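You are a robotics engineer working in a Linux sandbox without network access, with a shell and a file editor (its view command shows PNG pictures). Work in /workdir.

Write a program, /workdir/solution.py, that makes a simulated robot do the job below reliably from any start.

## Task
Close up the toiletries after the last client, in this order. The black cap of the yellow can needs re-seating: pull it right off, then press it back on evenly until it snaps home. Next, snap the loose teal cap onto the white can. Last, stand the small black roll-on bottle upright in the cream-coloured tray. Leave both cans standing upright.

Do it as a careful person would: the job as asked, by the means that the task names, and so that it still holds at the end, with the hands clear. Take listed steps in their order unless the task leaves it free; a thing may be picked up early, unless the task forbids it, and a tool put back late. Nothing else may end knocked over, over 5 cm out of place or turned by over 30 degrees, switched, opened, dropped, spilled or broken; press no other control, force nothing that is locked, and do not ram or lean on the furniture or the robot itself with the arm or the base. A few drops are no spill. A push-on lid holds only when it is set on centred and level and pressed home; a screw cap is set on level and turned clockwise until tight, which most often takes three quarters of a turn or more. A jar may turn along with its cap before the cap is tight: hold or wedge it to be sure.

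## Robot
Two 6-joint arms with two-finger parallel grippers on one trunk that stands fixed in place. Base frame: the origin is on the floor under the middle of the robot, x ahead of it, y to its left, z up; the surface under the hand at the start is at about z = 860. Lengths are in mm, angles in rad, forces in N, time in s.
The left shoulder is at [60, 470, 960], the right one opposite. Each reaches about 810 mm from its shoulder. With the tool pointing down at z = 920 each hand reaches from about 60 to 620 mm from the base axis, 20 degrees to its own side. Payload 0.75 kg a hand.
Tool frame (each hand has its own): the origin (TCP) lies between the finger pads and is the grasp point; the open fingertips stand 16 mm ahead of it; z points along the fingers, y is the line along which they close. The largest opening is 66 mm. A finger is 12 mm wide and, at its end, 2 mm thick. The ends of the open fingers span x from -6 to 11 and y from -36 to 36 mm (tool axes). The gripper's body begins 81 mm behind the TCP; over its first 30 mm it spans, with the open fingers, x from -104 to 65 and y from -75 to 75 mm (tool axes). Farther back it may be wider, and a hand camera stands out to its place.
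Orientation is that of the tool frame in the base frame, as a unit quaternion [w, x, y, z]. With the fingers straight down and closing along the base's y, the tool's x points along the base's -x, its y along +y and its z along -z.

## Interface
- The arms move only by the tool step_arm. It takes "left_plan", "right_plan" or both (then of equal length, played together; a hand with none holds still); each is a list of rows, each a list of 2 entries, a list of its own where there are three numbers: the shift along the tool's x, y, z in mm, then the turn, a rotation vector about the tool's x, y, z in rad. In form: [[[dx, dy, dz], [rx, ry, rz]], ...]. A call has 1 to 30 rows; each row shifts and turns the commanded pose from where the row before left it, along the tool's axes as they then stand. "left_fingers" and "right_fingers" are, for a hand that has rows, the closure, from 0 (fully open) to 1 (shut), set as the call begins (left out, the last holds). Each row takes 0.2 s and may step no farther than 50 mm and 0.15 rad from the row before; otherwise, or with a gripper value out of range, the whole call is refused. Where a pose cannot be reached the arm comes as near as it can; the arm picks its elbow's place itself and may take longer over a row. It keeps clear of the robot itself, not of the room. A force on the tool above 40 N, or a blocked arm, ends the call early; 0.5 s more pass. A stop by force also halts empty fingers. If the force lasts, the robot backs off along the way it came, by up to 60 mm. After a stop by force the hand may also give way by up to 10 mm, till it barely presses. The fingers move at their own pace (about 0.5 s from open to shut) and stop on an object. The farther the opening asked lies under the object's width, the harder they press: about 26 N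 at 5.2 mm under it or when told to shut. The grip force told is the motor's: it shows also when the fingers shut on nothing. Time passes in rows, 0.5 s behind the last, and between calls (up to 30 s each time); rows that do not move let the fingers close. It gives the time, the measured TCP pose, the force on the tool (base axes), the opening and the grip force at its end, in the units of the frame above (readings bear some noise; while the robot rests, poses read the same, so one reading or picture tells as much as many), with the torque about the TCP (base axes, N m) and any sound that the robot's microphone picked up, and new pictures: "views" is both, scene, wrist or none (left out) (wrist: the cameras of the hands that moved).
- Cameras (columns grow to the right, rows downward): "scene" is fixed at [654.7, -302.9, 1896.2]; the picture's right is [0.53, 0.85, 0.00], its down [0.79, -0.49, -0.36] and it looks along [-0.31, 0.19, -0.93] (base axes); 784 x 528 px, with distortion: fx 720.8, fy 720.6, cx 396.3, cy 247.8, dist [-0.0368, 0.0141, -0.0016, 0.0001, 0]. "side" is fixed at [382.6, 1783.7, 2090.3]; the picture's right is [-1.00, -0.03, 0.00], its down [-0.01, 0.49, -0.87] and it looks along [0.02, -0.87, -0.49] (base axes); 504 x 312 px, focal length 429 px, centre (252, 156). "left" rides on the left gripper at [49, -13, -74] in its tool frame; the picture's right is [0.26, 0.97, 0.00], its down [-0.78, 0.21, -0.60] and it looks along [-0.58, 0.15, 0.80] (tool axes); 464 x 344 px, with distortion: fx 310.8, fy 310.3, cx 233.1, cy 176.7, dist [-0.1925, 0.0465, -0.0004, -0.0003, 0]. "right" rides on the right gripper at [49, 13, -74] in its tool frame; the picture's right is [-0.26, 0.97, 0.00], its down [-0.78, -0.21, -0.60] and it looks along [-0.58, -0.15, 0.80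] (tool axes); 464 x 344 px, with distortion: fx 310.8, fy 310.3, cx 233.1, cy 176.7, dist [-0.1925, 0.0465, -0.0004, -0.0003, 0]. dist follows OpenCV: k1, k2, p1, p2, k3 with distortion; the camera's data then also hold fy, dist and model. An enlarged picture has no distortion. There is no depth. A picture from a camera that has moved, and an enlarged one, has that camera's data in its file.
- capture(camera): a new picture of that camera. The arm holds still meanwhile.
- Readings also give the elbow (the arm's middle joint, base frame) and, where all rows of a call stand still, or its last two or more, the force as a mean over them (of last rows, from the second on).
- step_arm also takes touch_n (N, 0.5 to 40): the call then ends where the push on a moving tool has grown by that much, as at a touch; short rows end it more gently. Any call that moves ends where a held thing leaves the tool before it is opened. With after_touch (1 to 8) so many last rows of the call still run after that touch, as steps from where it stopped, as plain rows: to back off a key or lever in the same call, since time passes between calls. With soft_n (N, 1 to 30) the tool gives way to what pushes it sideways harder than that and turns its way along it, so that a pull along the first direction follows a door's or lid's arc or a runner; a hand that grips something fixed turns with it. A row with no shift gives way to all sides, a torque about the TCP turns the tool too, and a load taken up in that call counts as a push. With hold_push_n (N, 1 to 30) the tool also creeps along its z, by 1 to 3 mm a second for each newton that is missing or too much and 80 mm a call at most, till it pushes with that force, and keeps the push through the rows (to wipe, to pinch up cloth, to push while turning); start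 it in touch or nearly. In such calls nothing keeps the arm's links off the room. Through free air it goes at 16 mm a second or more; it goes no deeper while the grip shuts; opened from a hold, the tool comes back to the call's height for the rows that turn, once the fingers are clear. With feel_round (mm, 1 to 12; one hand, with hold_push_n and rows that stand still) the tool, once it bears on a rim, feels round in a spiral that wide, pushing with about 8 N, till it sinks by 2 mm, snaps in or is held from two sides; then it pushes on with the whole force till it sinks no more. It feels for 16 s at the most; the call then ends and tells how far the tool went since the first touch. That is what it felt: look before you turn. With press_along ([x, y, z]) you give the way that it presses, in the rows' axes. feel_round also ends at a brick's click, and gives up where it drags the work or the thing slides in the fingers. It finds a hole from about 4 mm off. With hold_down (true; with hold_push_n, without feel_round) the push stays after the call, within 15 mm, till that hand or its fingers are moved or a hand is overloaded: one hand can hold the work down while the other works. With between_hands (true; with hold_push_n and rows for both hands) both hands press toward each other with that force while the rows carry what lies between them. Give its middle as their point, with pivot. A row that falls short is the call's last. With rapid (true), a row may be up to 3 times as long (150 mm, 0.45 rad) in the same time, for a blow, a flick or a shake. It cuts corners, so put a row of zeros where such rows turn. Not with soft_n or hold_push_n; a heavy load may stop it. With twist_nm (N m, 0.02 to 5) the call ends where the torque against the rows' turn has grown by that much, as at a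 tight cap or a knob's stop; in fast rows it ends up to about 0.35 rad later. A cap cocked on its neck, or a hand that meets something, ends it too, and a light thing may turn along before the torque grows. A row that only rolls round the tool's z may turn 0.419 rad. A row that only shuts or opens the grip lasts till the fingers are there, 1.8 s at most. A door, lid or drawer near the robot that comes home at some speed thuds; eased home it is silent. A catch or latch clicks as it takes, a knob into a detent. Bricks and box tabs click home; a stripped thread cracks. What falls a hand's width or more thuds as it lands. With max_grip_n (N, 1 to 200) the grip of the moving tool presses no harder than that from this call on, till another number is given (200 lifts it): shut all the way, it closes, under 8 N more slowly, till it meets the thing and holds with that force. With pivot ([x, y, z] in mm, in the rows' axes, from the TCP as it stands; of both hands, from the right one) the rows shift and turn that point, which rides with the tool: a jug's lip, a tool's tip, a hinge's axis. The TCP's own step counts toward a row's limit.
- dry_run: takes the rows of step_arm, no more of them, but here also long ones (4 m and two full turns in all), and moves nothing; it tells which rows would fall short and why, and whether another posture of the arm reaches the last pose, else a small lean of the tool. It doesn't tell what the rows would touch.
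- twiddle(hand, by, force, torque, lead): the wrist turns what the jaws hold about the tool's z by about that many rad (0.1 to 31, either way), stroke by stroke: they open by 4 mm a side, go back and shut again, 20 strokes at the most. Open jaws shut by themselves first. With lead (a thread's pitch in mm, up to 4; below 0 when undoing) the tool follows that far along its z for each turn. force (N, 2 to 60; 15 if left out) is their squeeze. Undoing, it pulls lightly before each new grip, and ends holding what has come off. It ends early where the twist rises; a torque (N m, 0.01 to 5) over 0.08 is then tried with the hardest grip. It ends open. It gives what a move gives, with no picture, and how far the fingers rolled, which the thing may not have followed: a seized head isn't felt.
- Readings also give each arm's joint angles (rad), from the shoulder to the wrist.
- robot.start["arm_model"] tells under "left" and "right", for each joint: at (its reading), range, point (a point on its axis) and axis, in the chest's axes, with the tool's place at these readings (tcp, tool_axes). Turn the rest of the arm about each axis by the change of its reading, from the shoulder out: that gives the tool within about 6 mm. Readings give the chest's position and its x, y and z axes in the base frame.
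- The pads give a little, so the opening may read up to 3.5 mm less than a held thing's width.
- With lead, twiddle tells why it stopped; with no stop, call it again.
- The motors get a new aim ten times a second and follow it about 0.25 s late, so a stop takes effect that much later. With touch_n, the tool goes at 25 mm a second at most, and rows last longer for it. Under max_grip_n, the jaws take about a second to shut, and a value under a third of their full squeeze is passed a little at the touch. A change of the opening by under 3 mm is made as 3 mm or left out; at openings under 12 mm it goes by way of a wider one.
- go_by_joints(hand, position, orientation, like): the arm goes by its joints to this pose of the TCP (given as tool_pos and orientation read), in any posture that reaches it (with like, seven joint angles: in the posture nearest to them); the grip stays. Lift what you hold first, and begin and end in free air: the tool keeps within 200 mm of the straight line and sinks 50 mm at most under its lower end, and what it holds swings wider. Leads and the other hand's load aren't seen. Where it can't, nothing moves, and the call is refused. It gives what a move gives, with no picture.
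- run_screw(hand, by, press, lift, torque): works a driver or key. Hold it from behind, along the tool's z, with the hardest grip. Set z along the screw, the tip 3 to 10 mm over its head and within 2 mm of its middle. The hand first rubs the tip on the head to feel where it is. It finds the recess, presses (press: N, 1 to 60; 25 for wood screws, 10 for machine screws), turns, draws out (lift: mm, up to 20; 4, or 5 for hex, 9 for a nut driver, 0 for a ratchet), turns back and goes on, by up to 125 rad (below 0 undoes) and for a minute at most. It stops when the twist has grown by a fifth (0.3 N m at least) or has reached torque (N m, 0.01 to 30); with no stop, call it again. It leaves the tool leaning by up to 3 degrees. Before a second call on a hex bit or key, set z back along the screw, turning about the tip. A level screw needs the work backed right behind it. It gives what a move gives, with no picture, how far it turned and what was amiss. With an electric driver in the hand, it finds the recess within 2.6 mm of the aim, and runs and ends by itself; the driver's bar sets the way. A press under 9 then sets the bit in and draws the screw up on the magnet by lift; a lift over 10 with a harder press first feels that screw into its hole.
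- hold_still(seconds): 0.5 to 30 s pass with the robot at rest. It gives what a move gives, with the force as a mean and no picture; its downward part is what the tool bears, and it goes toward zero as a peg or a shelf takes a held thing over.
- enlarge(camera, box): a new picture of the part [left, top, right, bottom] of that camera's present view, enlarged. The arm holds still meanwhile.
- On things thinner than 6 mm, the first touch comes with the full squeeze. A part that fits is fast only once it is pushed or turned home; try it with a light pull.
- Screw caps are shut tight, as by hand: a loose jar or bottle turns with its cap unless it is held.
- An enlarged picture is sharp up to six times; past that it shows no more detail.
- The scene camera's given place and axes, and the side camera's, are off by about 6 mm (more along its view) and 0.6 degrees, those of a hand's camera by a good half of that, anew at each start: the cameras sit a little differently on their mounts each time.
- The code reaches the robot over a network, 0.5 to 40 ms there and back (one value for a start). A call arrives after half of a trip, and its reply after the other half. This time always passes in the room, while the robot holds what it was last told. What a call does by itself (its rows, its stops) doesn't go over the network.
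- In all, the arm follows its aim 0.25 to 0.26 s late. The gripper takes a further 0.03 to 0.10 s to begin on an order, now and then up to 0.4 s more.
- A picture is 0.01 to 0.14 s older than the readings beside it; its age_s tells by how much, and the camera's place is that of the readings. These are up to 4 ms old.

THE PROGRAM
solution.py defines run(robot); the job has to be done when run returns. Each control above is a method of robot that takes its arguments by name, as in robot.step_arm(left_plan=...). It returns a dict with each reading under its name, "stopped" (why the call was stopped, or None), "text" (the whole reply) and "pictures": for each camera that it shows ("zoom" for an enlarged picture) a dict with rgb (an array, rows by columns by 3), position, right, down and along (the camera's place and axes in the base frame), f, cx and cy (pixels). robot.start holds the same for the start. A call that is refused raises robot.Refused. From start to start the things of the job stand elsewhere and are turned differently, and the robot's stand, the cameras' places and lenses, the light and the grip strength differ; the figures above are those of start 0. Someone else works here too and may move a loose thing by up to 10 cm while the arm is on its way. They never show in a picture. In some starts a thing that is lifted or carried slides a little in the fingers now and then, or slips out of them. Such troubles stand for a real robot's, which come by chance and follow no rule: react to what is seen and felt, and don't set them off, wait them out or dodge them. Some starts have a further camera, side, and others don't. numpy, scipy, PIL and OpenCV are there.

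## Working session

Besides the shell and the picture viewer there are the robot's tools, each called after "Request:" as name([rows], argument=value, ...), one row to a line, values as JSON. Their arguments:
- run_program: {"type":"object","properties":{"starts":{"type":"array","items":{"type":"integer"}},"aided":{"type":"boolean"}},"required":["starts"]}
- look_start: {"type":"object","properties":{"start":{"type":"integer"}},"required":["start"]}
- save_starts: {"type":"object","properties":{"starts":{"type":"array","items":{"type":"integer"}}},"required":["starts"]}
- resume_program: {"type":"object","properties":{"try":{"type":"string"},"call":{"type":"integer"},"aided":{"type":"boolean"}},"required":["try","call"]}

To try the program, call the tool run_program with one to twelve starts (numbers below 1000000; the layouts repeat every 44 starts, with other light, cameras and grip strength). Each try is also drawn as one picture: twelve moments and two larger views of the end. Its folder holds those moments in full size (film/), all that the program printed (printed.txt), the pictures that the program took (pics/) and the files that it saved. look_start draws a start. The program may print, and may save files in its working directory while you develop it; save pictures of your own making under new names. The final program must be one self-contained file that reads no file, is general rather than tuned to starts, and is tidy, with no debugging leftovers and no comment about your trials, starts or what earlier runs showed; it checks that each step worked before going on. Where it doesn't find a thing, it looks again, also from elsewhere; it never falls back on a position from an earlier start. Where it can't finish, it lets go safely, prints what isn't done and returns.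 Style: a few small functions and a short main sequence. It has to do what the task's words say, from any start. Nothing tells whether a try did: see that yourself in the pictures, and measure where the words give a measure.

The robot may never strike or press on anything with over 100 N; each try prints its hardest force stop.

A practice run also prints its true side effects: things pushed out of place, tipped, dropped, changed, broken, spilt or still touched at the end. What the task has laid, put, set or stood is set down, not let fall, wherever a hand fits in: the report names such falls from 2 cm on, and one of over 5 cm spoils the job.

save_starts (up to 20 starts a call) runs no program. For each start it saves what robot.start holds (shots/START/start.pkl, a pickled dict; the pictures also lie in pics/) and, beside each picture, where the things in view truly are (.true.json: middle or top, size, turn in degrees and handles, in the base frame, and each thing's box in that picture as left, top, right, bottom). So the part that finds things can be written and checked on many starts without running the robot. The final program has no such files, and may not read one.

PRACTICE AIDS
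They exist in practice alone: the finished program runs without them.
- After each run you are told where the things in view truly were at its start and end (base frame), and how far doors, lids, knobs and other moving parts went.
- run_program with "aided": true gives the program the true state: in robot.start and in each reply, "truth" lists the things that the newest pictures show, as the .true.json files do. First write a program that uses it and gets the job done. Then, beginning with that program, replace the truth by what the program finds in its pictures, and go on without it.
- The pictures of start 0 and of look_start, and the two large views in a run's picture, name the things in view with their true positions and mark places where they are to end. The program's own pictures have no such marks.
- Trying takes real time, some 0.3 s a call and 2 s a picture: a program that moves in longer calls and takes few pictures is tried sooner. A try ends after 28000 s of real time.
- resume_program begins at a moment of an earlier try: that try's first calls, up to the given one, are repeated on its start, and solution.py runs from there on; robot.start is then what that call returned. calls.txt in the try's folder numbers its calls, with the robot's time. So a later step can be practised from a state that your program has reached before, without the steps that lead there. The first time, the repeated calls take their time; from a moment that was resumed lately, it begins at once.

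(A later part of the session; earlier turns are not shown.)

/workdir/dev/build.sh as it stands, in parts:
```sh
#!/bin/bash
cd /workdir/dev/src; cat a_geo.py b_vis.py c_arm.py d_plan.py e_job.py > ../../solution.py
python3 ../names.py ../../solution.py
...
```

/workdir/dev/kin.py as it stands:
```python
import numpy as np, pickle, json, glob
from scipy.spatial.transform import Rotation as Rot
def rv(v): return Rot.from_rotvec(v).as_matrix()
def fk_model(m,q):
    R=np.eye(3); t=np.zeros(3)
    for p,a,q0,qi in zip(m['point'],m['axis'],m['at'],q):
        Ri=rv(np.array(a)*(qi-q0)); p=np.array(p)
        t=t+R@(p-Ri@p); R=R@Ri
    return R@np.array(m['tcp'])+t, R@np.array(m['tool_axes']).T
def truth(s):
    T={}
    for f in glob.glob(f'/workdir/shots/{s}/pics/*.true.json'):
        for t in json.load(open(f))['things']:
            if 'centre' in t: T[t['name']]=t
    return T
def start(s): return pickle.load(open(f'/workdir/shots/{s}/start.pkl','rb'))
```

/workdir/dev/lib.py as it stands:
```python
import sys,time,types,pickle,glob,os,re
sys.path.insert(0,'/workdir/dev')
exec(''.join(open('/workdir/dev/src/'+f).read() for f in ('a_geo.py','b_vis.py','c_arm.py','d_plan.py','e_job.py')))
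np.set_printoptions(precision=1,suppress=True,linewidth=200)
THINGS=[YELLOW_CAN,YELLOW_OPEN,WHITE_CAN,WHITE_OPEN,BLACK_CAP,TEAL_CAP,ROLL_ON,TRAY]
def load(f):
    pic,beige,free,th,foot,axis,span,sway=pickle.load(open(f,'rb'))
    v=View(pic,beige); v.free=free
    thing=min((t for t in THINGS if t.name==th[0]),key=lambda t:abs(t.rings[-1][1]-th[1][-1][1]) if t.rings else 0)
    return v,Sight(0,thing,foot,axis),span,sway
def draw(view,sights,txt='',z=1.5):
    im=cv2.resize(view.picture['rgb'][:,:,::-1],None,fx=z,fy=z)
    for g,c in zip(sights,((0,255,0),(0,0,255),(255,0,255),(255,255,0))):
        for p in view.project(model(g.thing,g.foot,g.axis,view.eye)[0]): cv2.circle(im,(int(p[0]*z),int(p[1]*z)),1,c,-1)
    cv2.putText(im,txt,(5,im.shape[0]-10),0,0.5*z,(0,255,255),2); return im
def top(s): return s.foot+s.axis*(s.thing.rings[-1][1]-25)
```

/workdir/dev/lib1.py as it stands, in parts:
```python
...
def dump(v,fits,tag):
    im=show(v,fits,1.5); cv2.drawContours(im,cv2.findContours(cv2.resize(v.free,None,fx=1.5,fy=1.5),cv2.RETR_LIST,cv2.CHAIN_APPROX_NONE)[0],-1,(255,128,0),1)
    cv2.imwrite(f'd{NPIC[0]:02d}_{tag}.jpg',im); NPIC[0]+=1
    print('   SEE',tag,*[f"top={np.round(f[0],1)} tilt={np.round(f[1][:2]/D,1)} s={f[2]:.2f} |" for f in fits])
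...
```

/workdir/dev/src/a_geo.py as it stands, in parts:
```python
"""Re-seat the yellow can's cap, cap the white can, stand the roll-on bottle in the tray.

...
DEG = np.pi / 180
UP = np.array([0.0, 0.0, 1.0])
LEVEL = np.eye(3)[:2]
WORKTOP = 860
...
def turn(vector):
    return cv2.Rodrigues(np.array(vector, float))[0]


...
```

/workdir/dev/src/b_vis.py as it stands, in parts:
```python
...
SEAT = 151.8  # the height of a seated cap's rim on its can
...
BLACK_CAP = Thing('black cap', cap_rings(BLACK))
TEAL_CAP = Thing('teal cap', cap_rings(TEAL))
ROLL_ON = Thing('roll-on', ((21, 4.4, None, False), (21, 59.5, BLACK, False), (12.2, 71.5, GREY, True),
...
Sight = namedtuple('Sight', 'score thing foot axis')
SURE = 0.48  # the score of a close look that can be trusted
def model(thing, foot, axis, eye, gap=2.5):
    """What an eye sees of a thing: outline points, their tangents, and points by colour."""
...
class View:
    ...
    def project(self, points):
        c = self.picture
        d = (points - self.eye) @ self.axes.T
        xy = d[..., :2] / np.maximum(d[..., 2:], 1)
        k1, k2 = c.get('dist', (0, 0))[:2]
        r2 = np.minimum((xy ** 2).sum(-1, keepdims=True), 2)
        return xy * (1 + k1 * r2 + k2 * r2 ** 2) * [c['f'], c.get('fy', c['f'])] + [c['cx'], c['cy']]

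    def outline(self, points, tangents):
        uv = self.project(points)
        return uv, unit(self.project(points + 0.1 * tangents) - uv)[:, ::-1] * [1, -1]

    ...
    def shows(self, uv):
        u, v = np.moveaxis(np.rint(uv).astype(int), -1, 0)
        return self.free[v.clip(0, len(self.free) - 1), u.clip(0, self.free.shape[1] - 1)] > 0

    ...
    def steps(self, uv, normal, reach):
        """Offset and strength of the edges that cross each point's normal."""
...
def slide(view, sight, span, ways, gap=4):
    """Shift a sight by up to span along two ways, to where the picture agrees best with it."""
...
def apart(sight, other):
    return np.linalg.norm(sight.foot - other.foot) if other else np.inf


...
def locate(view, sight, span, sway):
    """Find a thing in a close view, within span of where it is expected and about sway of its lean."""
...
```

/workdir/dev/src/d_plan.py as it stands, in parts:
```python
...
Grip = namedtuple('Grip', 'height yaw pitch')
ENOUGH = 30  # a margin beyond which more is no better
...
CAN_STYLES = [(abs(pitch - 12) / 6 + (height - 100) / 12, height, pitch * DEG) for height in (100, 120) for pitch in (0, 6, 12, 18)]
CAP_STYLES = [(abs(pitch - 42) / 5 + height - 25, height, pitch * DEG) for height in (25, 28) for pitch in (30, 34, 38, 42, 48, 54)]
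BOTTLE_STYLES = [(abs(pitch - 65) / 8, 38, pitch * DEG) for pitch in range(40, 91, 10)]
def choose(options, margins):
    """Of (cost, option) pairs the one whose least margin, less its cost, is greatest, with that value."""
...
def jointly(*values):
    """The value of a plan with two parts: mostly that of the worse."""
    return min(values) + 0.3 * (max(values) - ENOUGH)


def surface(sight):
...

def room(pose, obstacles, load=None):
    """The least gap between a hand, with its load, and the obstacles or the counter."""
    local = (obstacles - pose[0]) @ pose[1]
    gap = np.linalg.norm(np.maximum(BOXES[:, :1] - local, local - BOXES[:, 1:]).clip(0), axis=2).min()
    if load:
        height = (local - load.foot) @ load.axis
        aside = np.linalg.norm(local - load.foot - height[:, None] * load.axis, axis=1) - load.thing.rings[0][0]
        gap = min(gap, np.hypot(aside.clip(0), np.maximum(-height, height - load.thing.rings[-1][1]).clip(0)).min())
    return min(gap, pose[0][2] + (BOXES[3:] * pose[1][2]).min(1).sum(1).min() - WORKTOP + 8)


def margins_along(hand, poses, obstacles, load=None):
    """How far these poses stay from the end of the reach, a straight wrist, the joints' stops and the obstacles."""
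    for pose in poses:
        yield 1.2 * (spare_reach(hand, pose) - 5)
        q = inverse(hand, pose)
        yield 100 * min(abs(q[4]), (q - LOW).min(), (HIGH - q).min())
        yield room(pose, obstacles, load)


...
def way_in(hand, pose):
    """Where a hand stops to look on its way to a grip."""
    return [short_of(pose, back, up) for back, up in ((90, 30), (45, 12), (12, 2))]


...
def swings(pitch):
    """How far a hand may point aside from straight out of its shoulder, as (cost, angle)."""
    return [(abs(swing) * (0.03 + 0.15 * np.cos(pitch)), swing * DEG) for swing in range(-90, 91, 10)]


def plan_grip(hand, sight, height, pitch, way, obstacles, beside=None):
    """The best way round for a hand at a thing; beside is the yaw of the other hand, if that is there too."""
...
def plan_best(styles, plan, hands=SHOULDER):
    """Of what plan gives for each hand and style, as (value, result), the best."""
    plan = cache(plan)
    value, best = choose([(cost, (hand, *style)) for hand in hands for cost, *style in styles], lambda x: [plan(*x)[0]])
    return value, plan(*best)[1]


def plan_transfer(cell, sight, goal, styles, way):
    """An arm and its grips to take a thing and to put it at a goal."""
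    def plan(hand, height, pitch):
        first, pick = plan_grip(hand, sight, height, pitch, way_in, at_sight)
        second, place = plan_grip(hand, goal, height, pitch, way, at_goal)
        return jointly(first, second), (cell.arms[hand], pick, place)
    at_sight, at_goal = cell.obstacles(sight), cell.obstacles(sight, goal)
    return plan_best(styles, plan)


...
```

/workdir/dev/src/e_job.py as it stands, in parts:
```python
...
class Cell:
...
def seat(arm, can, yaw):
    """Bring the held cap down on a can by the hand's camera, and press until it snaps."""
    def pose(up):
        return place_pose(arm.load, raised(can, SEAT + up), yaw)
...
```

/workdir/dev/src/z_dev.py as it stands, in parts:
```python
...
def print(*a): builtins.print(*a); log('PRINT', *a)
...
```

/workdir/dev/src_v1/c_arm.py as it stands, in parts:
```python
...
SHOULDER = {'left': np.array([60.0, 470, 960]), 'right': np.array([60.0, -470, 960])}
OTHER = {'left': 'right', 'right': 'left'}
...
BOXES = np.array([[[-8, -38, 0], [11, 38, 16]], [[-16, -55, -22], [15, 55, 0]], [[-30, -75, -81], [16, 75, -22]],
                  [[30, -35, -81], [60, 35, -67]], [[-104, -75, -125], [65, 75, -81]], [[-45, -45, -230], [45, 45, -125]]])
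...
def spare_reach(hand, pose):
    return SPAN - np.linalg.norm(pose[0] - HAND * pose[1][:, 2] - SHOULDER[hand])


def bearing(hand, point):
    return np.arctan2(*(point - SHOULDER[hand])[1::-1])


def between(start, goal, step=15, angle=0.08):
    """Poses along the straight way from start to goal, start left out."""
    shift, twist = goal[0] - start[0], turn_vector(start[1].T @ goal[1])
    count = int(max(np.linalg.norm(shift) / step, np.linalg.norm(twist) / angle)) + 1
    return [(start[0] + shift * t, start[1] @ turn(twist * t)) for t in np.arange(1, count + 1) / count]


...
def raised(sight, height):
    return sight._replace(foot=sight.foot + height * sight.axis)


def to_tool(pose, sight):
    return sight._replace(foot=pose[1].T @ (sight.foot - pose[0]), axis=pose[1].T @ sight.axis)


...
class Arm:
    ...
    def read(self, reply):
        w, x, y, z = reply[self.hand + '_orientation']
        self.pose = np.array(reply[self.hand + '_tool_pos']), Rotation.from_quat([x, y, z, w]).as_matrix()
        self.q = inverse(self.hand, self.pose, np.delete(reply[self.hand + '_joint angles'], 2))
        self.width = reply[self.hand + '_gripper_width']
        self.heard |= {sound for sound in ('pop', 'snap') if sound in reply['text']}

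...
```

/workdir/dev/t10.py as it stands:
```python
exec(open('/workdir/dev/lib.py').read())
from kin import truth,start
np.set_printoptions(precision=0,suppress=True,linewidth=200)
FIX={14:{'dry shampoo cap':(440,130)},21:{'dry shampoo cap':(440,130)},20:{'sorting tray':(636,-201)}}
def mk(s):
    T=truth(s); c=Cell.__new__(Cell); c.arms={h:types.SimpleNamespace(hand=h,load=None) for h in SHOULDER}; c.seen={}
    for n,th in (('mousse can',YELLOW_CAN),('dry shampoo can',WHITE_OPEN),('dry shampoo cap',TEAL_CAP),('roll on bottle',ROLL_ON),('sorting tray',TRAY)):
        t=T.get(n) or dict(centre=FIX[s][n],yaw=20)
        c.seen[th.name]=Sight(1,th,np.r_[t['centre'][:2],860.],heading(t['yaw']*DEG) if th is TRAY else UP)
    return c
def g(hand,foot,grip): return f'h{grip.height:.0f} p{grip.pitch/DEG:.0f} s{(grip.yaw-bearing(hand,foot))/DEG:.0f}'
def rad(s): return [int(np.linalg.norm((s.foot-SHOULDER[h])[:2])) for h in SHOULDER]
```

View /tmp/m.png

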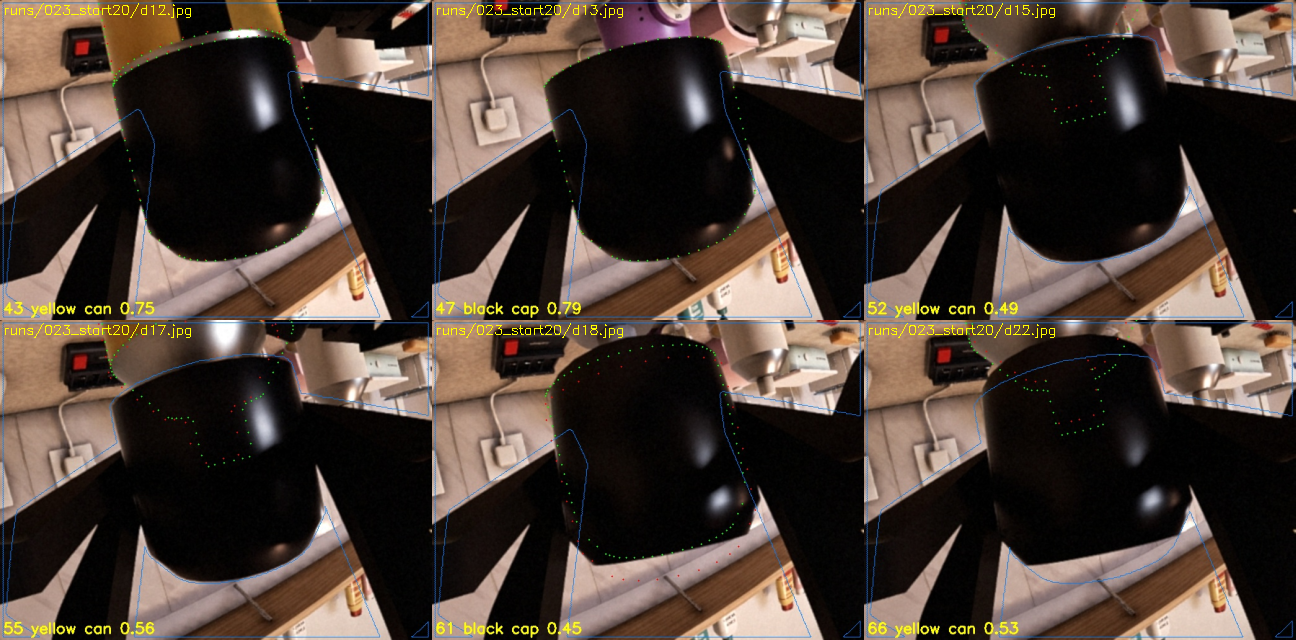

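```bash
cd /workdir; dev/lg 023_start23 36 72 | cut -c1-170
```

```text
 36 glide t=89 r [439.5 -73.5 1053] q5=1.19 F=[-14 -10 -3] w=65.7 e=[2.2 -0.9 -4.1] r=0.5
 SEE d09 yellow can s=0.76 top=[431.6 -29.2 1042] d=[1.6 -1.1 -1.6] tilt=[-0.7 -3.3]
 38 glide t=90 r [433.3 -41.3 1044] q5=1.14 F=[-13 -12 -2] w=65.7 e=[-0.2 -0.2 -1.5] r=0.2
 TRUE Bc(429,-26,z1011,t0)
 SEE d10 yellow can s=0.72 top=[432.3 -30.3 1041] d=[0.7 -1.1 -1] tilt=[-0.7 -3.3]
 40 glide t=91 r [432 -29.5 1042] q5=1.13 F=[-12 -10 -2] w=65.7 e=[-0.2 0.9 -0.5] r=0.3
 41 take.fingers t=93 r [432.4 -28.5 1042.5] q5=1.13 F=[-10 -8 1] w=53.2
 SEE d11 yellow can s=0.73 top=[432.7 -30.4 1040.4] d=[0.4 -0.1 -0.7] tilt=[-0.3 -2.7]
 43 reseat.pull_off t=94 l [436.8 -6.7 952.3] q5=-1.24 F=[4 -13 14] w=47.1 r [433 -29.3 1042.7] q5=1.13 F=[-17 -11 -19] w=53.2
 44 reseat.pull_off t=95 l [436.9 -6.8 952.1] q5=-1.24 F=[2 -6 16] w=47.1 r [432.3 -26 1057.8] q5=1.13 F=[2 1 -6] w=53.2 heard: pop
 45 reseat.pull_off t=96 l [436.8 -6.7 952.2] q5=-1.24 F=[-1 -1 10] w=47.1
 46 glide t=97 r [431.5 -27.9 1102.4] q5=1.27 F=[-17 -12 -8] w=53.2 e=[-0.9 0.6 -0.1] r=0.8
 TRUE Y(429,-27,z860,t0) Bc(428,-25,z1070,t1)
 SEE d12 black cap s=0.79 top=[431.9 -29.6 1100.1] d=[0.1 0.1 -0.2] tilt=[-0.1 -2.9]
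 48 glide t=98 r [432.7 -32.7 1085.6] q5=1.22 F=[20 15 5] w=53.2 e=[0.6 -2.2 3] r=0.5
 49 glide t=99 r [432.9 -29.8 1057.5] q5=1.15 F=[3 -0 6] w=53.2 e=[0.7 -0.4 -2.1] r=0.2
 TRUE Bc(429,-27,z1025,t1)
 SEE d13 black cap s=0.76 top=[433.2 -31.6 1055.2] d=[-0.1 -0.1 -0] tilt=[-0.6 -2.6]
 SEE d14 yellow can s=0.53 top=[436.2 -20.5 1015.7] d=[3.4 9 -5.4] tilt=[-0.3 -2.7]
 51 glide t=100 r [437.4 -22.4 1050.8] q5=1.14 F=[-15 -16 1] w=53.2 e=[1.6 -2.5 5.5] r=0.7
 52 glide t=101 r [437.4 -20.8 1050.8] q5=1.14 F=[-14 -16 4] w=53.2 e=[1.6 -0.9 5.5] r=0.6
 53 glide t=102 r [436 -18.7 1047.3] q5=1.12 F=[4 -3 12] w=53.2 e=[0.2 1.2 2] r=0.6
 TRUE Y(430,-25,z860,t2) Bc(432,-16,z1013,t6)
 SEE d15 black cap s=0.44 top=[436.1 -20 1047.4] d=[-0.2 0.6 2.5] tilt=[-0.2 -2.9]
 SEE d16 black cap s=0.73 top=[436 -19.9 1046.1] d=[-0.3 0.6 1.1] tilt=[-2.2 2.9]
 SEE d17 yellow can s=0.57 top=[436.2 -27.9 1022.6] d=[-0 -7.5 6.8] tilt=[-0.3 -2.7]
 55 glide t=103 r [433.8 -24.7 1043.4] q5=1.11 F=[16 11 4] w=52.8 e=[-2.3 3.1 0.2] r=0.7
 56 seat.press t=104 r [433.3 -25.1 1043.1] q5=1.11 F=[2 3 12] w=52.8
 57 seat.press t=105 r [433.4 -25.7 1042] q5=1.11 F=[1 -1 15] w=52.8
 58 seat.press t=106 r [433.3 -26.2 1040.7] q5=1.11 F=[-0 -1 16] w=52.8
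 59 seat.press t=107 r [433.2 -26.3 1040.6] q5=1.11 F=[-5 -3 18] w=52.8
 60 seat.press t=108 r [433.1 -26.3 1040.4] q5=1.11 F=[8 6 26] w=52.8
 61 seat.press t=109 r [432.9 -26.4 1040] q5=1.11 F=[6 5 27] w=52.8
 62 seat.press t=110 r [432.6 -26.3 1039.5] q5=1.11 F=[11 10 33] w=53.2
 63 seat.press t=111 r [431.9 -25.9 1038.8] q5=1.11 F=[-6 -1 26] w=52.8
 64 seat.press t=112 r [431.3 -25.7 1038.1] q5=1.11 F=[9 10 35] w=53.2
 65 seat.press t=113 r [429.9 -24.9 1036.4] q5=1.11 F=[5 7 36] w=53.2
 66 seat.press t=114 r [428.4 -24 1032.3] q5=1.11 F=[7 9 38] w=53.2
 67 press.relax t=115 r [428.7 -23.9 1032.5] q5=1.11 F=[1 -2 2] w=52.8
 68 glide t=116 r [425.9 -21.9 1060.9] q5=1.18 F=[3 0 -8] w=52.8 e=[-2.8 2 -6.6] r=1.2
 TRUE Y(428,-27,z860,t0) Bc(420,-12,z1019,t30)
 SEE d18 black cap s=0.33 top=[421.7 -28.3 1056.2] d=[-4.2 -5.3 -3.4] tilt=[1 -1.4]
 SEE d19 black cap s=0.47 top=[423.3 -11.4 1066] d=[-2.6 11.6 6.4] tilt=[-2 -0.6]
 70 glide t=117 r [433.3 -26.3 1082.7] q5=1.18 F=[-0 1 -8] w=52.8 e=[-2.5 3.4 -0.4] r=0.5
 71 glide t=118 r [435.3 -28.2 1056.9] q5=1.13 F=[2 2 6] w=52.8 e=[-0.7 0.4 -3.2] r=0.4
 72 glide t=119 r [436.2 -28.3 1057.2] q5=1.13 F=[-10 -4 -2] w=52.8 e=[0.2 0.3 -2.9] r=0.2
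```

```bash
cd /workdir; cat > dev/t16.py <<'E'
exec(open('/workdir/dev/lib.py').read())
# collect seat looks: (file, believed cap foot, true offset of cap rim from can axis)
out=[]
for f in sorted(glob.glob('runs/01[6789]*/out.txt')+glob.glob('runs/02[3-9]*/out.txt')+glob.glob('runs/0[3-9]*/out.txt')):
    d=os.path.dirname(f); T={}; cap=None; n=0
    for l in open(f):
        if 'TRUE' in l:
            for m in re.finditer(r'(\w+)\((-?\d+),(-?\d+),z(\d+),t(\d+)',l): T[m[1]]=np.array(list(map(float,m.groups()[1:])))
        if 'pull_off' in l or 'lift' in l: pass
        m=re.search(r'SEE d(\d+) ([a-z\- ]+) s=([\d.]+) top=\[(.*?)\].*tilt=\[(.*?)\]',l)
        if m and 'cap' in m[2]: cap=(m[2],float(m[3]),np.array(m[4].split(),float),np.array(m[5].split(),float))
        if m and 'can' in m[2] and cap and os.path.exists(f'{d}/v{m[1]}.pkl'):
            span=pickle.load(open(f'{d}/v{m[1]}.pkl','rb'))[6]
            if span==6 and T:
                c,k=(T['Bc'],T['Y']) if 'black' in cap[0] else (T['Tc'],T['W'])
                if c[3]<=4 and k[3]<=1 and cap[1]>0.58: out.append((f'{d}/v{m[1]}.pkl',cap[2],c[:2]-k[:2],c[2]-1011))
pickle.dump(out,open('/tmp/seat.pkl','wb')); print(len(out))
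E
python3 dev/t16.py; cat > dev/t17.py <<'E'
exec(open('/workdir/dev/lib.py').read())
def err(can,capc,true):
    v=capc-can.foot; lat=(v-(v@can.axis)*can.axis)[:2]; return lat-true
for f,capc,true,up in pickle.load(open('/tmp/seat.pkl','rb')):
    v,s,span,sway=load(f); r=locate(v,s,span,sway)
    n=v.shows(v.project(model(s.thing,s.foot,s.axis,v.eye)[0])).sum()
    print(f[5:],s.thing.name[0],f'up{up:.0f} n{n} true{true} prior{err(s,capc,true)} now{err(r,capc,true)} s{r.score:.2f} dz{(r.foot-s.foot)[2]:.1f}')
E
python3 dev/t17.py | sed 's/  */ /g; s/\[ /[/g; s/ \]/]/g; s/.pkl//; s/start//'
```

```text
94
016_0/v27 y up20 n24 true[1. 1.] prior[-0.4 -0.6] now[-0.8 -0.2] s0.52 dz-2.3
016_0/v29 y up9 n42 true[-1. -1.] prior[-0.4 -0.3] now[-0.5 0.2] s0.60 dz-1.2
016_0/v47 w up16 n27 true[-2. 1.] prior[0.6 -1.] now[0.7 -0.] s0.58 dz0.3
016_0/v49 w up10 n33 true[1. -1.] prior[0.5 0.5] now[0.2 0.5] s0.60 dz-0.7
016_19/v12 y up16 n19 true[2. -1.] prior[-1.3 0.7] now[0.8 0.7] s0.58 dz1.0
016_19/v15 y up10 n29 true[0. -2.] prior[1.3 0.3] now[0.2 -0.1] s0.62 dz-1.4
016_19/v31 w up16 n10 true[-1. -1.] prior[0.4 -0.4] now[6.4 -0.2] s0.00 dz4.8
016_19/v33 w up9 n19 true[-1. -2.] prior[-0.1 0.3] now[-0.3 0.7] s0.60 dz-0.7
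016_2/v14 y up19 n15 true[2. 0.] prior[-1.7 0.2] now[-4.2 3.6] s0.52 dz-4.0
016_2/v16 y up3 n29 true[3. -4.] prior[-3.7 4.1] now[0.2 -0.1] s0.70 dz4.0
016_2/v34 w up17 n16 true[1. -1.] prior[-0.7 -0.6] now[0. 0.3] s0.57 dz0.2
016_2/v37 w up7 n29 true[-1. 0.] prior[1. 0.1] now[0.4 -0.4] s0.71 dz-0.4
016_4/v11 y up17 n27 true[0. 1.] prior[-0.6 -0.5] now[1.3 -0.8] s0.58 dz1.1
016_4/v13 y up7 n44 true[-3. 1.] prior[1.6 -0.6] now[1.6 -0.6] s0.65 dz-0.5
016_4/v29 w up14 n32 true[-2. 1.] prior[1.1 -0.4] now[0.5 -0.1] s0.65 dz0.2
016_4/v32 w up6 n43 true[0. 0.] prior[0.3 -0.2] now[0.2 -0.5] s0.62 dz-0.9
016_5/v38 w up17 n31 true[-1. 0.] prior[0.9 -0.2] now[0.2 0.4] s0.64 dz-0.1
016_5/v40 w up10 n45 true[0. -1.] prior[-0.4 -0.3] now[-0.2 -0.5] s0.70 dz-0.4
016_6/v13 y up21 n13 true[1. -1.] prior[-0.7 1.6] now[1.2 5.5] s0.42 dz6.9
016_6/v16 y up6 n29 true[0. -1.] prior[-0.1 1.2] now[-0.4 0.3] s0.65 dz-0.0
016_6/v32 w up18 n16 true[-1. 1.] prior[-0.2 -1.5] now[0.2 -0.] s0.60 dz1.4
016_6/v35 w up9 n28 true[1. -1.] prior[0.2 0.3] now[-0.5 -0.5] s0.63 dz-2.6
016_8/v12 y up17 n41 true[2. 2.] prior[-1.9 -1.3] now[1.2 -1.3] s0.60 dz0.7
016_8/v14 y up9 n49 true[-2. 1.] prior[1.4 -0.4] now[0.6 -0.7] s0.63 dz-0.3
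016_8/v29 w up15 n27 true[5. 2.] prior[-3.8 -2.7] now[-2. 0.3] s0.58 dz-0.2
016_8/v31 w up8 n45 true[1. -1.] prior[-0.4 1.2] now[0.9 0.1] s0.68 dz1.4
017_10/v15 y up12 n26 true[0. 3.] prior[-1.4 -3.6] now[-1.3 -2.1] s0.57 dz-0.5
017_10/v18 y up7 n36 true[2. 1.] prior[-2.2 -2.4] now[-1.5 -1.1] s0.57 dz-0.7
017_10/v38 w up15 n25 true[-1. -2.] prior[1.3 1.9] now[-0.1 0.4] s0.51 dz0.3
017_10/v41 w up13 n39 true[-5. 3.] prior[5. -1.4] now[0.5 0.5] s0.65 dz-3.0
017_11/v12 y up18 n18 true[2. 2.] prior[-0.1 -0.1] now[-0. 0.2] s0.56 dz-0.4
017_11/v14 y up9 n35 true[-1. 0.] prior[-0.2 -0.1] now[0.3 -0.5] s0.64 dz0.4
017_11/v32 w up16 n11 true[1. -1.] prior[-0.7 0.5] now[4.5 -0.8] s0.00 dz3.0
017_11/v35 w up7 n20 true[1. 0.] prior[-0.6 0.3] now[0.4 0.2] s0.60 dz-0.2
017_12/v13 y up13 n47 true[0. -3.] prior[-0. 1.6] now[0.8 0.2] s0.70 dz-1.0
017_12/v15 y up10 n46 true[0. 0.] prior[0.7 0.4] now[1.1 0.6] s0.70 dz1.5
017_12/v34 w up16 n33 true[0. 2.] prior[1.3 0.3] now[0.7 -0.5] s0.68 dz0.0
017_12/v37 w up6 n46 true[0. 0.] prior[-0.3 -0.7] now[-0.2 0.2] s0.74 dz-1.0
017_13/v15 y up19 n21 true[-4. 2.] prior[3.8 -1.5] now[1.1 -1.4] s0.60 dz0.7
017_13/v18 y up4 n42 true[0. 2.] prior[0.8 -0.2] now[0.5 0.1] s0.68 dz-0.8
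017_13/v37 w up19 n24 true[-2. 2.] prior[0.1 -1.1] now[0. -0.7] s0.66 dz-0.1
017_13/v40 w up7 n33 true[1. 1.] prior[0.5 -0.8] now[0.6 -0.1] s0.71 dz0.2
017_15/v10 y up17 n54 true[-2. 1.] prior[1.3 -0.3] now[0.9 0.6] s0.68 dz0.2
017_15/v12 y up9 n53 true[0. -1.] prior[0.7 0.1] now[0.5 -0.2] s0.71 dz-0.3
017_15/v25 w up19 n13 true[-1. -1.] prior[1.6 1.7] now[5.7 -1.3] s0.00 dz3.8
017_15/v27 w up9 n24 true[0. -1.] prior[0.5 0.3] now[-0.2 -0.4] s0.54 dz-0.2
017_16/v13 y up17 n15 true[-2. 0.] prior[1.7 0.] now[0.9 1.2] s0.50 dz-0.0
017_16/v16 y up8 n24 true[-2. 0.] prior[1.2 0.1] now[1. 0.3] s0.60 dz-0.6
017_16/v32 w up17 n14 true[-1. -2.] prior[1.5 2.6] now[4.6 -1.6] s0.00 dz3.4
017_16/v35 w up8 n21 true[0. -2.] prior[0.6 2.] now[-0.4 0.7] s0.65 dz-0.1
017_18/v11 y up17 n16 true[1. 0.] prior[0.1 1.] now[2. 2.] s0.39 dz7.4
017_18/v14 y up7 n27 true[0. 0.] prior[0.4 0.1] now[0.9 0.6] s0.57 dz1.0
017_18/v28 w up16 n24 true[1. 2.] prior[0.8 -1.5] now[0.8 -0.5] s0.65 dz0.3
017_18/v30 w up8 n41 true[-1. 2.] prior[0.8 -0.3] now[0.6 -0.5] s0.70 dz-0.3
017_7/v14 y up23 n29 true[2. 1.] prior[-2.2 -1.3] now[-0.4 -1.3] s0.59 dz-0.1
017_7/v16 y up9 n49 true[0. 1.] prior[-0.4 -0.9] now[-0.5 -0.8] s0.65 dz-1.6
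017_9/v17 y up20 n15 true[1. -1.] prior[-0.7 1.1] now[4.8 -1.1] s0.00 dz2.4
017_9/v20 y up6 n34 true[1. -1.] prior[-0.7 0.9] now[0. 1.2] s0.61 dz-2.3
017_9/v39 w up16 n20 true[-1. 1.] prior[-0.3 -1.1] now[0.3 -0.] s0.64 dz0.2
017_9/v42 w up10 n25 true[1. -1.] prior[0.3 0.1] now[-0.1 0.1] s0.67 dz-0.6
023_1/v10 y up16 n35 true[-1. 0.] prior[1.4 -0.3] now[0.6 0.] s0.63 dz0.1
023_1/v12 y up6 n48 true[-1. 0.] prior[0.3 0.6] now[1.4 0.5] s0.69 dz0.2
023_1/v24 y up15 n36 true[1. 0.] prior[0.3 -0.2] now[-0.4 0.] s0.65 dz0.3
023_1/v26 y up8 n47 true[1. -1.] prior[-0.6 0.9] now[0.3 0.7] s0.70 dz-0.0
023_1/v39 w up18 n27 true[0. 1.] prior[-0.4 -1.2] now[-0.1 -0.4] s0.61 dz-0.0
023_1/v41 w up8 n46 true[0. 0.] prior[0.4 0.2] now[-0.2 0.4] s0.71 dz-0.3
023_17/v10 y up15 n18 true[-1. 0.] prior[0.4 -0.4] now[1.1 0.5] s0.44 dz1.0
023_17/v12 y up9 n25 true[2. 0.] prior[-0.3 -0.8] now[-0.1 -0.5] s0.49 dz-0.5
023_17/v25 w up18 n30 true[-1. 0.] prior[0.1 -0.1] now[0.2 0.8] s0.59 dz0.3
023_17/v27 w up7 n45 true[0. 0.] prior[-0. 0.] now[0.1 -0.3] s0.66 dz-0.3
023_20/v15 y up19 n17 true[-1. 1.] prior[1.5 -1.3] now[7.9 1.8] s0.49 dz4.9
023_20/v17 y up13 n31 true[-8. -3.] prior[7.6 2.7] now[13.8 3.7] s0.56 dz0.9
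023_20/v55 w up17 n18 true[-1. 1.] prior[0.5 -0.8] now[0.4 -0.3] s0.60 dz0.1
023_20/v57 w up13 n21 true[3. 0.] prior[-3.1 -1.1] now[0.1 -0.4] s0.60 dz0.4
023_23/v14 y up14 n14 true[0. 0.] prior[0.6 -0.5] now[-2.7 -9.2] s0.53 dz-5.4
023_23/v25 y up10 n45 true[3. -11.] prior[-1.6 1.1] now[-0.7 0.9] s0.67 dz-0.3
023_23/v46 y up17 n15 true[2. 0.] prior[-1.7 -0.3] now[0.9 4.9] s0.00 dz2.8
023_23/v48 y up10 n21 true[2. 0.] prior[-1.3 0.1] now[-0.2 1.3] s0.59 dz-0.5
023_23/v65 w up15 n34 true[1. 2.] prior[-0.4 -2.1] now[0.3 -0.1] s0.62 dz0.2
023_23/v67 w up8 n46 true[1. 0.] prior[0.4 1.3] now[-0.2 0.3] s0.67 dz-0.7
023_28/v11 y up15 n17 true[2. -1.] prior[-0.5 1.5] now[0.7 0.7] s0.52 dz0.6
023_28/v13 y up10 n28 true[-2. -1.] prior[0.7 0.7] now[1.1 0.2] s0.60 dz0.2
023_36/v15 y up15 n36 true[2. -4.] prior[-2. 3.6] now[-0.2 1.6] s0.64 dz0.7
023_36/v17 y up9 n47 true[-1. -1.] prior[1.5 1.2] now[0.6 1.7] s0.70 dz-1.0
023_36/v34 w up12 n22 true[2. 0.] prior[0.3 -0.4] now[0.6 -0.3] s0.61 dz-0.6
023_36/v36 w up6 n41 true[-1. 3.] prior[0.5 -0.6] now[-0. -0.6] s0.69 dz0.0
023_41/v10 y up18 n7 true[-2. -1.] prior[1.5 -0.9] now[5.8 1.6] s0.00 dz5.3
023_41/v12 y up7 n16 true[-2. 1.] prior[1.3 -0.1] now[0.9 0.6] s0.53 dz1.1
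023_41/v25 w up17 n28 true[3. 3.] prior[-1.6 -1.5] now[-0.2 0.2] s0.66 dz0.7
023_41/v27 w up9 n45 true[-1. -1.] prior[1.1 0.3] now[0.5 -0.3] s0.76 dz-0.7
023_7/v15 y up16 n16 true[-3. 0.] prior[1.8 1.9] now[0.4 1.] s0.62 dz0.6
023_7/v17 y up8 n27 true[-1. -1.] prior[0.1 1.] now[0.6 0.8] s0.64 dz-0.2
023_7/v38 w up24 n28 true[0. 1.] prior[-0.4 0.1] now[0.1 0.3] s0.64 dz1.7
023_7/v40 w up3 n45 true[0. 1.] prior[0.6 -0.1] now[-0.1 -0.] s0.69 dz-3.0
```

```bash
cd /workdir; cat > dev/t17.py <<'E'
exec(open('/workdir/dev/lib.py').read())
def err(can,capc,true):
    v=capc-can.foot; lat=(v-(v@can.axis)*can.axis)[:2]; return np.linalg.norm(lat-true)
def refine2(view, sight, sway, drift, start=None, reaches=(8, 6, 4, 3, 2, 2)):
    thing, foot, axis = (start or sight)[1:]
    tilts = np.linalg.svd(axis[None])[2][1:]
    prior = np.diag(np.r_[drift, sway, sway] ** -2.)
    for reach in reaches:
        points, tangents, _ = model(thing, foot, axis, view.eye)
        uv, normal = view.outline(points, tangents)
        seen = view.shows(uv)
        if seen.sum() < 15:
            return sight._replace(score=0)
        points, uv, normal = points[seen], uv[seen], normal[seen]
        offset, strength = view.steps(uv, normal, reach + 2)
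        middle = foot + axis * ((points - foot) @ axis).mean()
        moves = [*np.eye(3), *(np.cross(tilt, points - middle) for tilt in tilts)]
        J = np.stack([((view.project(points + 1e-4 * m) - uv) * normal).sum(1) * 1e4 for m in moves], 1)
        change, undo = np.zeros(5), np.r_[sight.foot-foot, tilts @ np.cross(axis, sight.axis)]
        for spread in reach / np.array([1.5, 2.2, 3]):
            weight = strength ** 2 * np.exp(-0.5 * ((offset - (J @ change)[:, None]) / spread) ** 2) / 4
            pick = np.arange(len(uv)), weight.argmax(1)
            change = np.linalg.solve((J.T * weight[pick]) @ J + prior, J.T @ (weight * offset)[pick] + prior @ undo)
        R = turn(change[3:] @ tilts)
        foot, axis = middle + change[:3] + R @ (foot - middle), R @ axis
    agreement = strength[pick] * np.exp(-0.5 * (offset[pick] - J @ change) ** 2)
    return Sight(float(agreement.sum() / (len(uv) + 6)), thing, foot, axis)
def best(view,s,drift,offs):
    return max((refine2(view,s,0.002,drift,s._replace(foot=s.foot+o)) for o in offs),key=lambda r:r.score-0.01*np.linalg.norm(r.foot-s.foot))
O5=[np.array([x,y,0]) for x in (-3,0,3) for y in (-3,0,3)]
M={'prior':lambda v,s:s._replace(score=1),'now':lambda v,s:locate(v,s,6,0.002),
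 'r3':lambda v,s:refine2(v,s,0.002,[2,2,1]),
 'sl':lambda v,s:refine2(v,s,0.002,[2,2,1],slide(v,s,5,LEVEL,2.5)),
 'b9':lambda v,s:best(v,s,[2,2,1],O5)}
rows=[]
for f,capc,true,up in pickle.load(open('/tmp/seat.pkl','rb')):
    v,s,span,sway=load(f)
    n=v.shows(v.project(model(s.thing,s.foot,s.axis,v.eye)[0])).sum(); row=[n]; sc=[]
    for k,m in M.items():
        r=m(v,s); row.append(err(r if r.score>SURE else s,capc,true)); sc.append(r.score)
    rows.append(row)
    if max(row[2:])>2.2: print(f[5:],f'up{up:.0f}',np.array(row),(np.array(sc)*100).round())
R=np.array(rows); print(list(M))
for lo,hi in ((0,20),(20,99)):
    k=(R[:,0]>=lo)&(R[:,0]<hi); print(k.sum(),(R[k,1:].mean(0)*10).round()/10,R[k,1:].max(0))
E
python3 dev/t17.py
```

```text
016_start2/v14.pkl up19 [15.   1.7  5.5  1.7  1.7  0.2] [100.  52.   0.   0.  59.]
016_start2/v16.pkl up3 [29.   5.5  0.2  5.3  5.3  5.3] [100.  70.  53.  53.  54.]
016_start6/v35.pkl up9 [28.   0.3  0.7  0.3  0.3  2.3] [100.  63.  39.   0.  51.]
016_start8/v29.pkl up15 [27.   4.7  2.   4.7  2.1  2. ] [100.  58.  26.  56.  56.]
017_start10/v15.pkl up12 [26.   3.8  2.5  2.6  2.6  2.6] [100.  57.  57.  57.  57.]
017_start10/v41.pkl up13 [39.   5.2  0.7  5.2  5.2  5.2] [100.  65.  31.  30.  47.]
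017_start15/v25.pkl up19 [13.   2.3  2.3  2.3  2.3  2.3] [100   0   0   0   0]
017_start16/v32.pkl up17 [14.  3.  3.  3.  3.  3.] [100   0   0   0   0]
023_start20/v15.pkl up19 [17.   2.   8.1  0.7  0.6  0.7] [100.  49.  50.  49.  50.]
023_start20/v17.pkl up13 [31.   8.1 14.3  8.1  8.1 10.3] [100.  56.  47.   0.  53.]
023_start23/v14.pkl up14 [14.   0.8  9.6  0.8  0.8  0.8] [100.  53.   0.   0.   0.]
023_start23/v25.pkl up10 [45.   2.   1.2  2.4  2.   1.3] [100.  67.  56.  37.  66.]
['prior', 'now', 'r3', 'sl', 'b9']
23 [1.4 2.  1.1 1.1 1. ] [3.  9.6 3.  3.  3. ]
71 [1.5 1.  1.1 1.1 1.1] [ 8.1 14.3  8.1  8.1 10.3]
```

```bash
cd /workdir/dev/src; python3 - <<'E'
s=open('d_plan.py').read()
s=s.replace('''CAP_STYLES = [(abs(pitch - 42) / 5 + height - 25, height, pitch * DEG) for height in (25, 28) for pitch in (30, 34, 38, 42, 48, 54)]''',
'''CAP_STYLES = [(max(42 - pitch, (pitch - 42) / 2) / 2, 25, pitch * DEG) for pitch in (30, 34, 38, 42, 48, 54)]''')
s=s.replace('''def room(pose, obstacles, load=None):
    """The least gap between a hand, with its load, and the obstacles or the counter."""
''','''def obstacles_in(layout, *but):
    """Points on the other things, and on a fence beyond the last of them that stands for the wall."""
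    names = [sight.thing.name for sight in but if sight]
    wall = min([-640, *(sight.foot[1] - 120 for sight in layout.values())])
    fence = list(product(range(200, 700, 40), [wall], range(880, 1100, 40)))
    return np.vstack([fence, *(surface(sight) for name, sight in layout.items() if name not in names)])


def room(pose, obstacles, load=None):
    """The margin that a hand, with its load, has from the obstacles and the worktop."""
''')
s=s.replace('''    return min(gap, pose[0][2] + (BOXES[3:] * pose[1][2]).min(1).sum(1).min() - WORKTOP + 8)''','''    return min(2 * (gap - 8), pose[0][2] + (BOXES[3:] * pose[1][2]).min(1).sum(1).min() - WORKTOP + 8)''')
s=s.replace('1.2 * (spare_reach(hand, pose) - 5)','1.2 * (spare_reach(hand, pose) - 10)')
a=s.index('def plan_transfer')
s=s[:a]+'''def plan_transfer(layout, sight, goal, styles, way):
    """A hand and its grips to take a thing and to put it at a goal."""
    def plan(hand, height, pitch):
        first, pick = plan_grip(hand, sight, height, pitch, way_in, at_sight)
        second, place = plan_grip(hand, goal, height, pitch, way, at_goal)
        return jointly(first, second), (hand, pick, place)
    at_sight, at_goal = obstacles_in(layout, sight), obstacles_in(layout, sight, goal)
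    return plan_best(styles, plan)


def plan_pull(layout, can):
    """One hand and its grip on a can, and the other hand's grip on the cap."""
    @cache
    def on_cap(hand, beside):
        return plan_best(CAP_STYLES, lambda hand, height, pitch: plan_grip(
            hand, can, SEAT + height - 1, pitch, way_off, obstacles, beside), [hand])

    def plan(hand, height, pitch):
        first, hold = plan_grip(hand, can, height, pitch, way_in, obstacles)
        second, pull = on_cap(OTHER[hand], round(hold.yaw, 1))
        return jointly(min(first + 5, ENOUGH), second), (hand, hold, pull)
    obstacles = obstacles_in(layout, can)
    return plan_best(CAN_STYLES, plan)


def plan_slide(layout, can, goal):
    """A hand and its grips at both ends, to slide a can over the worktop to a goal."""
    def grips(hand, height, pitch, swing):
        return [Grip(height, bearing(hand, end.foot) + swing, pitch) for end in (can, goal)]

    def margins(option):
        hand, (start, end) = option[0], map(hold_pose, (can, goal), grips(*option))
        yield from margins_along(hand, [start, end, *way_in(hand, start), *way_in(hand, end)], obstacles)
        yield from margins_along(hand, between(start, end, 25, 0.2), obstacles, to_tool(start, can))
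    obstacles = obstacles_in(layout, can)
    value, best = choose([(cost + more, (hand, height, pitch, swing)) for hand in SHOULDER
                          for cost, height, pitch in CAN_STYLES for more, swing in swings(pitch)], margins)
    return value, (best[0], *grips(*best))


def plan_spot(layout, can, plan, spots=None):
    """Where a can had best stand, going by the value that plan gives a layout; mostly where it is."""
    def margins(spot):
        sliding = ENOUGH if spot is can else plan_slide(layout, can, spot)[0]
        yield sliding
        yield jointly(sliding, plan({**layout, can.thing.name: spot})[0])
    front = min(sight.foot[0] for sight in layout.values()) + 20
    spots = spots or [can, *(can._replace(foot=can.foot + [x, y, 0]) for x in range(0, -241, -30)
                             for y in range(-240, 241, 30) if can.foot[0] + x >= front or x == 0)]
    return choose([(0 if spot is can else 7 + apart(spot, can) / 45, spot) for spot in spots], margins)


def plan_move(layout, can, plan):
    """Which can to slide first, and where to, for the work on this can; the other one may be in the way."""
    value, spot = plan_spot(layout, can, plan)
    for other in layout.values():
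        if value < 10 and other is not can and other.thing.name.endswith('can'):
            ideal = plan_spot({name: sight for name, sight in layout.items() if sight is not other}, can, plan)[1]
            worth, aside = plan_spot(layout, other, lambda changed: plan_spot(changed, can, plan, [ideal]))
            if worth > value + 1:
                return other, aside
    return can, spot
'''
open('d_plan.py','w').write(s)
E
cd /workdir; cat > dev/t12.py <<'E'
exec(open('/workdir/dev/t10.py').read())
def shown(L,name,plan):
    o=''
    for _ in range(4):
        can,spot=plan_move(L,L[name],plan)
        if spot is can: return L,plan(L),o
        w,(a,g1,g2)=plan_slide(L,can,spot); o+=f'(v0 {plan(L)[0]:.0f}; {can.thing.name[0]}{(spot.foot-can.foot)[:2]} {w:.0f} {a[0]} {g(a,can.foot,g1)})'
        L={**L,can.thing.name:spot}
    return L,plan(L),o+'LOOP'
for s in (range(int(sys.argv[1]),44,2) if len(sys.argv)==2 else map(int,sys.argv[2:])):
    L0=mk(s).seen; t0=time.time()
    L,(v,(a,h,p)),o=shown(L0,'yellow can',lambda L:plan_pull(L,L['yellow can'])); f=L['yellow can'].foot
    o=f'{s:2d} {time.time()-t0:3.0f}s Y {v:3.0f} {o} {a[0]} {g(a,f,h)} / {g(OTHER[a],f,p)[5:]}'
    L={**L,'yellow can':L0['yellow can']}
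    L,(v,(arm,pick,place)),o2=shown(L,'white can',lambda L:plan_transfer(L, L['teal cap'], raised(L['white can'],SEAT), CAP_STYLES, way_on))
    o+=f' | T {v:3.0f} {o2} {arm[0]} {g(arm,L["white can"].foot,place)[4:]}'
    if L['white can'] is not L0['white can']: o+=f' back {plan_slide(L,L["white can"],L0["white can"])[0]:.0f}'
    bottle, tray = L0['roll-on'], L0['tray']; goal = bottle._replace(foot=tray.foot + 4 * UP)
    v,(arm,pick,place)=plan_transfer(L0, bottle, goal, BOTTLE_STYLES, way_up)
    o+=f' | R {v:3.0f} p{pick.pitch/DEG:.0f} {time.time()-t0:3.0f}s'
    print(re.sub(' +',' ',o),flush=True)
E
(python3 dev/t12.py 0 > /tmp/p0.txt 2>&1 &) ; python3 dev/t12.py 1 > /tmp/p1.txt 2>&1; sleep 20; sort -n /tmp/p0.txt /tmp/p1.txt
```

```text
 0 4s Y 21 l h120 p6 s10 / p42 s20 | T 27 l p42 s0 | R 27 p80 4s
 1 0s Y 24 l h120 p6 s10 / p42 s20 | T 27 l p42 s0 | R 27 p70 1s
 2 2s Y 30 (v0 19; y[-60. 0.] 29 r h100 p18 s0) l h100 p12 s10 / p42 s0 | T 27 l p42 s0 | R 28 p80 2s
 3 0s Y 29 l h100 p12 s10 / p42 s0 | T 27 l p42 s0 | R 25 p90 0s
 4 0s Y 30 r h100 p12 s0 / p42 s0 | T 22 l p38 s-20 | R 28 p80 1s
 5 6s Y 30 (v0 19; y[-60. 30.] 28 r h120 p12 s0) l h100 p12 s-10 / p42 s0 | T 25 l p42 s0 | R 27 p70 7s
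 6 1s Y 22 l h100 p12 s0 / p30 s10 | T 27 l p42 s0 | R 24 p80 1s
 7 9s Y 30 (v0 -29; y[-90. 30.] 28 r h120 p12 s0) l h100 p12 s-20 / p42 s0 | T 27 (v0 -22; w[-150. -30.] 27 l h120 p6 s0) l p42 s0 back 27 | R 28 p80 29s
 8 0s Y 30 r h100 p12 s0 / p42 s0 | T 27 l p42 s0 | R 28 p80 0s
 9 15s Y 30 (v0 -13; y[-150. -30.] 28 r h120 p12 s0) l h100 p12 s10 / p42 s0 | T 27 l p42 s0 | R 28 p80 15s
10 7s Y 29 (v0 -0; y[-60. -30.] 28 r h120 p12 s0) l h100 p6 s0 / p42 s0 | T 27 l p42 s0 | R 27 p80 7s
11 0s Y 29 l h100 p6 s0 / p42 s0 | T 27 l p42 s0 | R 26 p80 0s
12 3s Y 30 (v0 -8; y[-90. 0.] 30 r h100 p12 s0) l h100 p12 s-10 / p42 s0 | T 27 (v0 15; w[-30. 30.] 28 l h120 p12 s0) l p42 s0 back 28 | R 25 p80 12s
13 13s Y 30 (v0 -8; y[-90. 0.] 26 r h100 p12 s20) l h100 p12 s10 / p42 s0 | T 26 l p42 s-20 | R 29 p70 13s
14 0s Y 27 l h100 p12 s20 / p42 s20 | T 27 l p42 s0 | R 28 p80 0s
15 0s Y 26 l h100 p6 s10 / p42 s20 | T 27 l p42 s0 | R 25 p80 1s
16 0s Y 27 l h100 p12 s20 / p42 s20 | T 27 l p42 s0 | R 25 p90 1s
17 0s Y 24 l h100 p12 s-10 / p34 s0 | T 27 l p42 s0 | R 7 p60 1s
18 0s Y 27 l h100 p12 s20 / p42 s20 | T 27 (v0 13; w[-30. 30.] 27 l h120 p12 s-10) l p42 s0 back 27 | R 28 p70 11s
19 0s Y 30 l h100 p12 s10 / p42 s0 | T 27 l p42 s0 | R 28 p80 0s
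20 69s Y 30 (v0 -38; w[ 0. 60.] 28 l h120 p12 s0)(v0 -38; y[-120. -90.] 29 l h100 p6 s0) l h100 p12 s-10 / p42 s0 | T 27 l p42 s0 back 28 | R 21 p60 69s
21 17s Y 29 (v0 -11; y[-150. 0.] 28 r h120 p12 s0) l h100 p12 s10 / p42 s0 | T 28 r p42 s0 | R 26 p80 18s
22 0s Y 29 l h100 p18 s-20 / p42 s0 | T 27 l p42 s0 | R 23 p80 0s
23 52s Y 23 (v0 -36; y[-180. 120.] 27 r h120 p12 s0) l h100 p12 s50 / p42 s40 | T 27 l p42 s0 | R 25 p80 52s
24 0s Y 29 l h100 p6 s0 / p42 s0 | T 23 l p38 s0 | R 25 p80 0s
25 0s Y 25 l h100 p12 s30 / p42 s30 | T 27 l p42 s0 | R 23 p80 1s
26 0s Y 30 l h100 p12 s0 / p42 s0 | T 27 l p42 s0 | R 28 p80 0s
27 0s Y 30 l h100 p12 s0 / p42 s0 | T 27 l p42 s0 | R 28 p80 0s
28 22s Y 30 (v0 -11; y[-180. -30.] 21 r h120 p12 s40) l h100 p12 s0 / p42 s0 | T 27 l p42 s0 | R 28 p80 22s
29 0s Y 30 l h100 p12 s-10 / p42 s0 | T 27 l p42 s0 | R 28 p80 0s
30 0s Y 27 r h100 p12 s0 / p38 s0 | T 27 l p42 s0 | R 28 p80 0s
31 0s Y 25 r h100 p18 s10 / p38 s10 | T 27 l p42 s0 | R 24 p90 1s
32 22s Y 27 (v0 9; y[-60. 30.] 28 r h120 p12 s0) l h120 p12 s10 / p42 s10 | T 27 l p42 s0 | R 28 p80 22s
33 8s Y 30 (v0 -5; y[-60. -60.] 27 r h120 p12 s10) l h100 p12 s0 / p42 s0 | T 26 l p42 s-20 | R 28 p80 9s
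34 21s Y 28 (v0 -5; y[-30. -90.] 27 r h120 p12 s-10) l h100 p12 s10 / p42 s10 | T 27 l p42 s0 | R 28 p80 22s
35 8s Y 30 (v0 -30; y[-60. 60.] 28 r h120 p12 s0) l h100 p12 s-20 / p42 s0 | T 27 (v0 5; w[-60. 0.] 27 l h120 p12 s-10) l p42 s0 back 27 | R 27 p80 22s
36 29s Y 29 (v0 -40; y[-150. 90.] 28 r h120 p12 s0) l h100 p12 s20 / p42 s10 | T 23 l p38 s0 | R 28 p80 29s
37 12s Y 29 (v0 -22; y[-90. -30.] 28 r h100 p12 s-10) l h100 p12 s0 / p42 s10 | T 22 l p38 s0 | R 17 p60 12s
38 0s Y 30 r h100 p12 s-10 / p42 s0 | T 27 l p42 s0 | R 27 p80 0s
39 5s Y 30 (v0 3; y[-60. 0.] 28 r h120 p12 s0) l h100 p12 s0 / p42 s0 | T 24 l p42 s0 | R 27 p70 6s
40 12s Y 30 (v0 12; y[-90. -30.] 28 r h120 p12 s0) l h100 p12 s10 / p42 s0 | T 27 l p42 s0 | R 28 p80 12s
41 28s Y 29 (v0 14; y[-210. 30.] 28 r h120 p12 s0) l h100 p6 s20 / p42 s0 | T 27 l p42 s0 | R 29 p70 28s
43 1s Y 28 l h100 p6 s0 / p42 s10 | T 27 l p42 s0 | R 28 p80 1s
```

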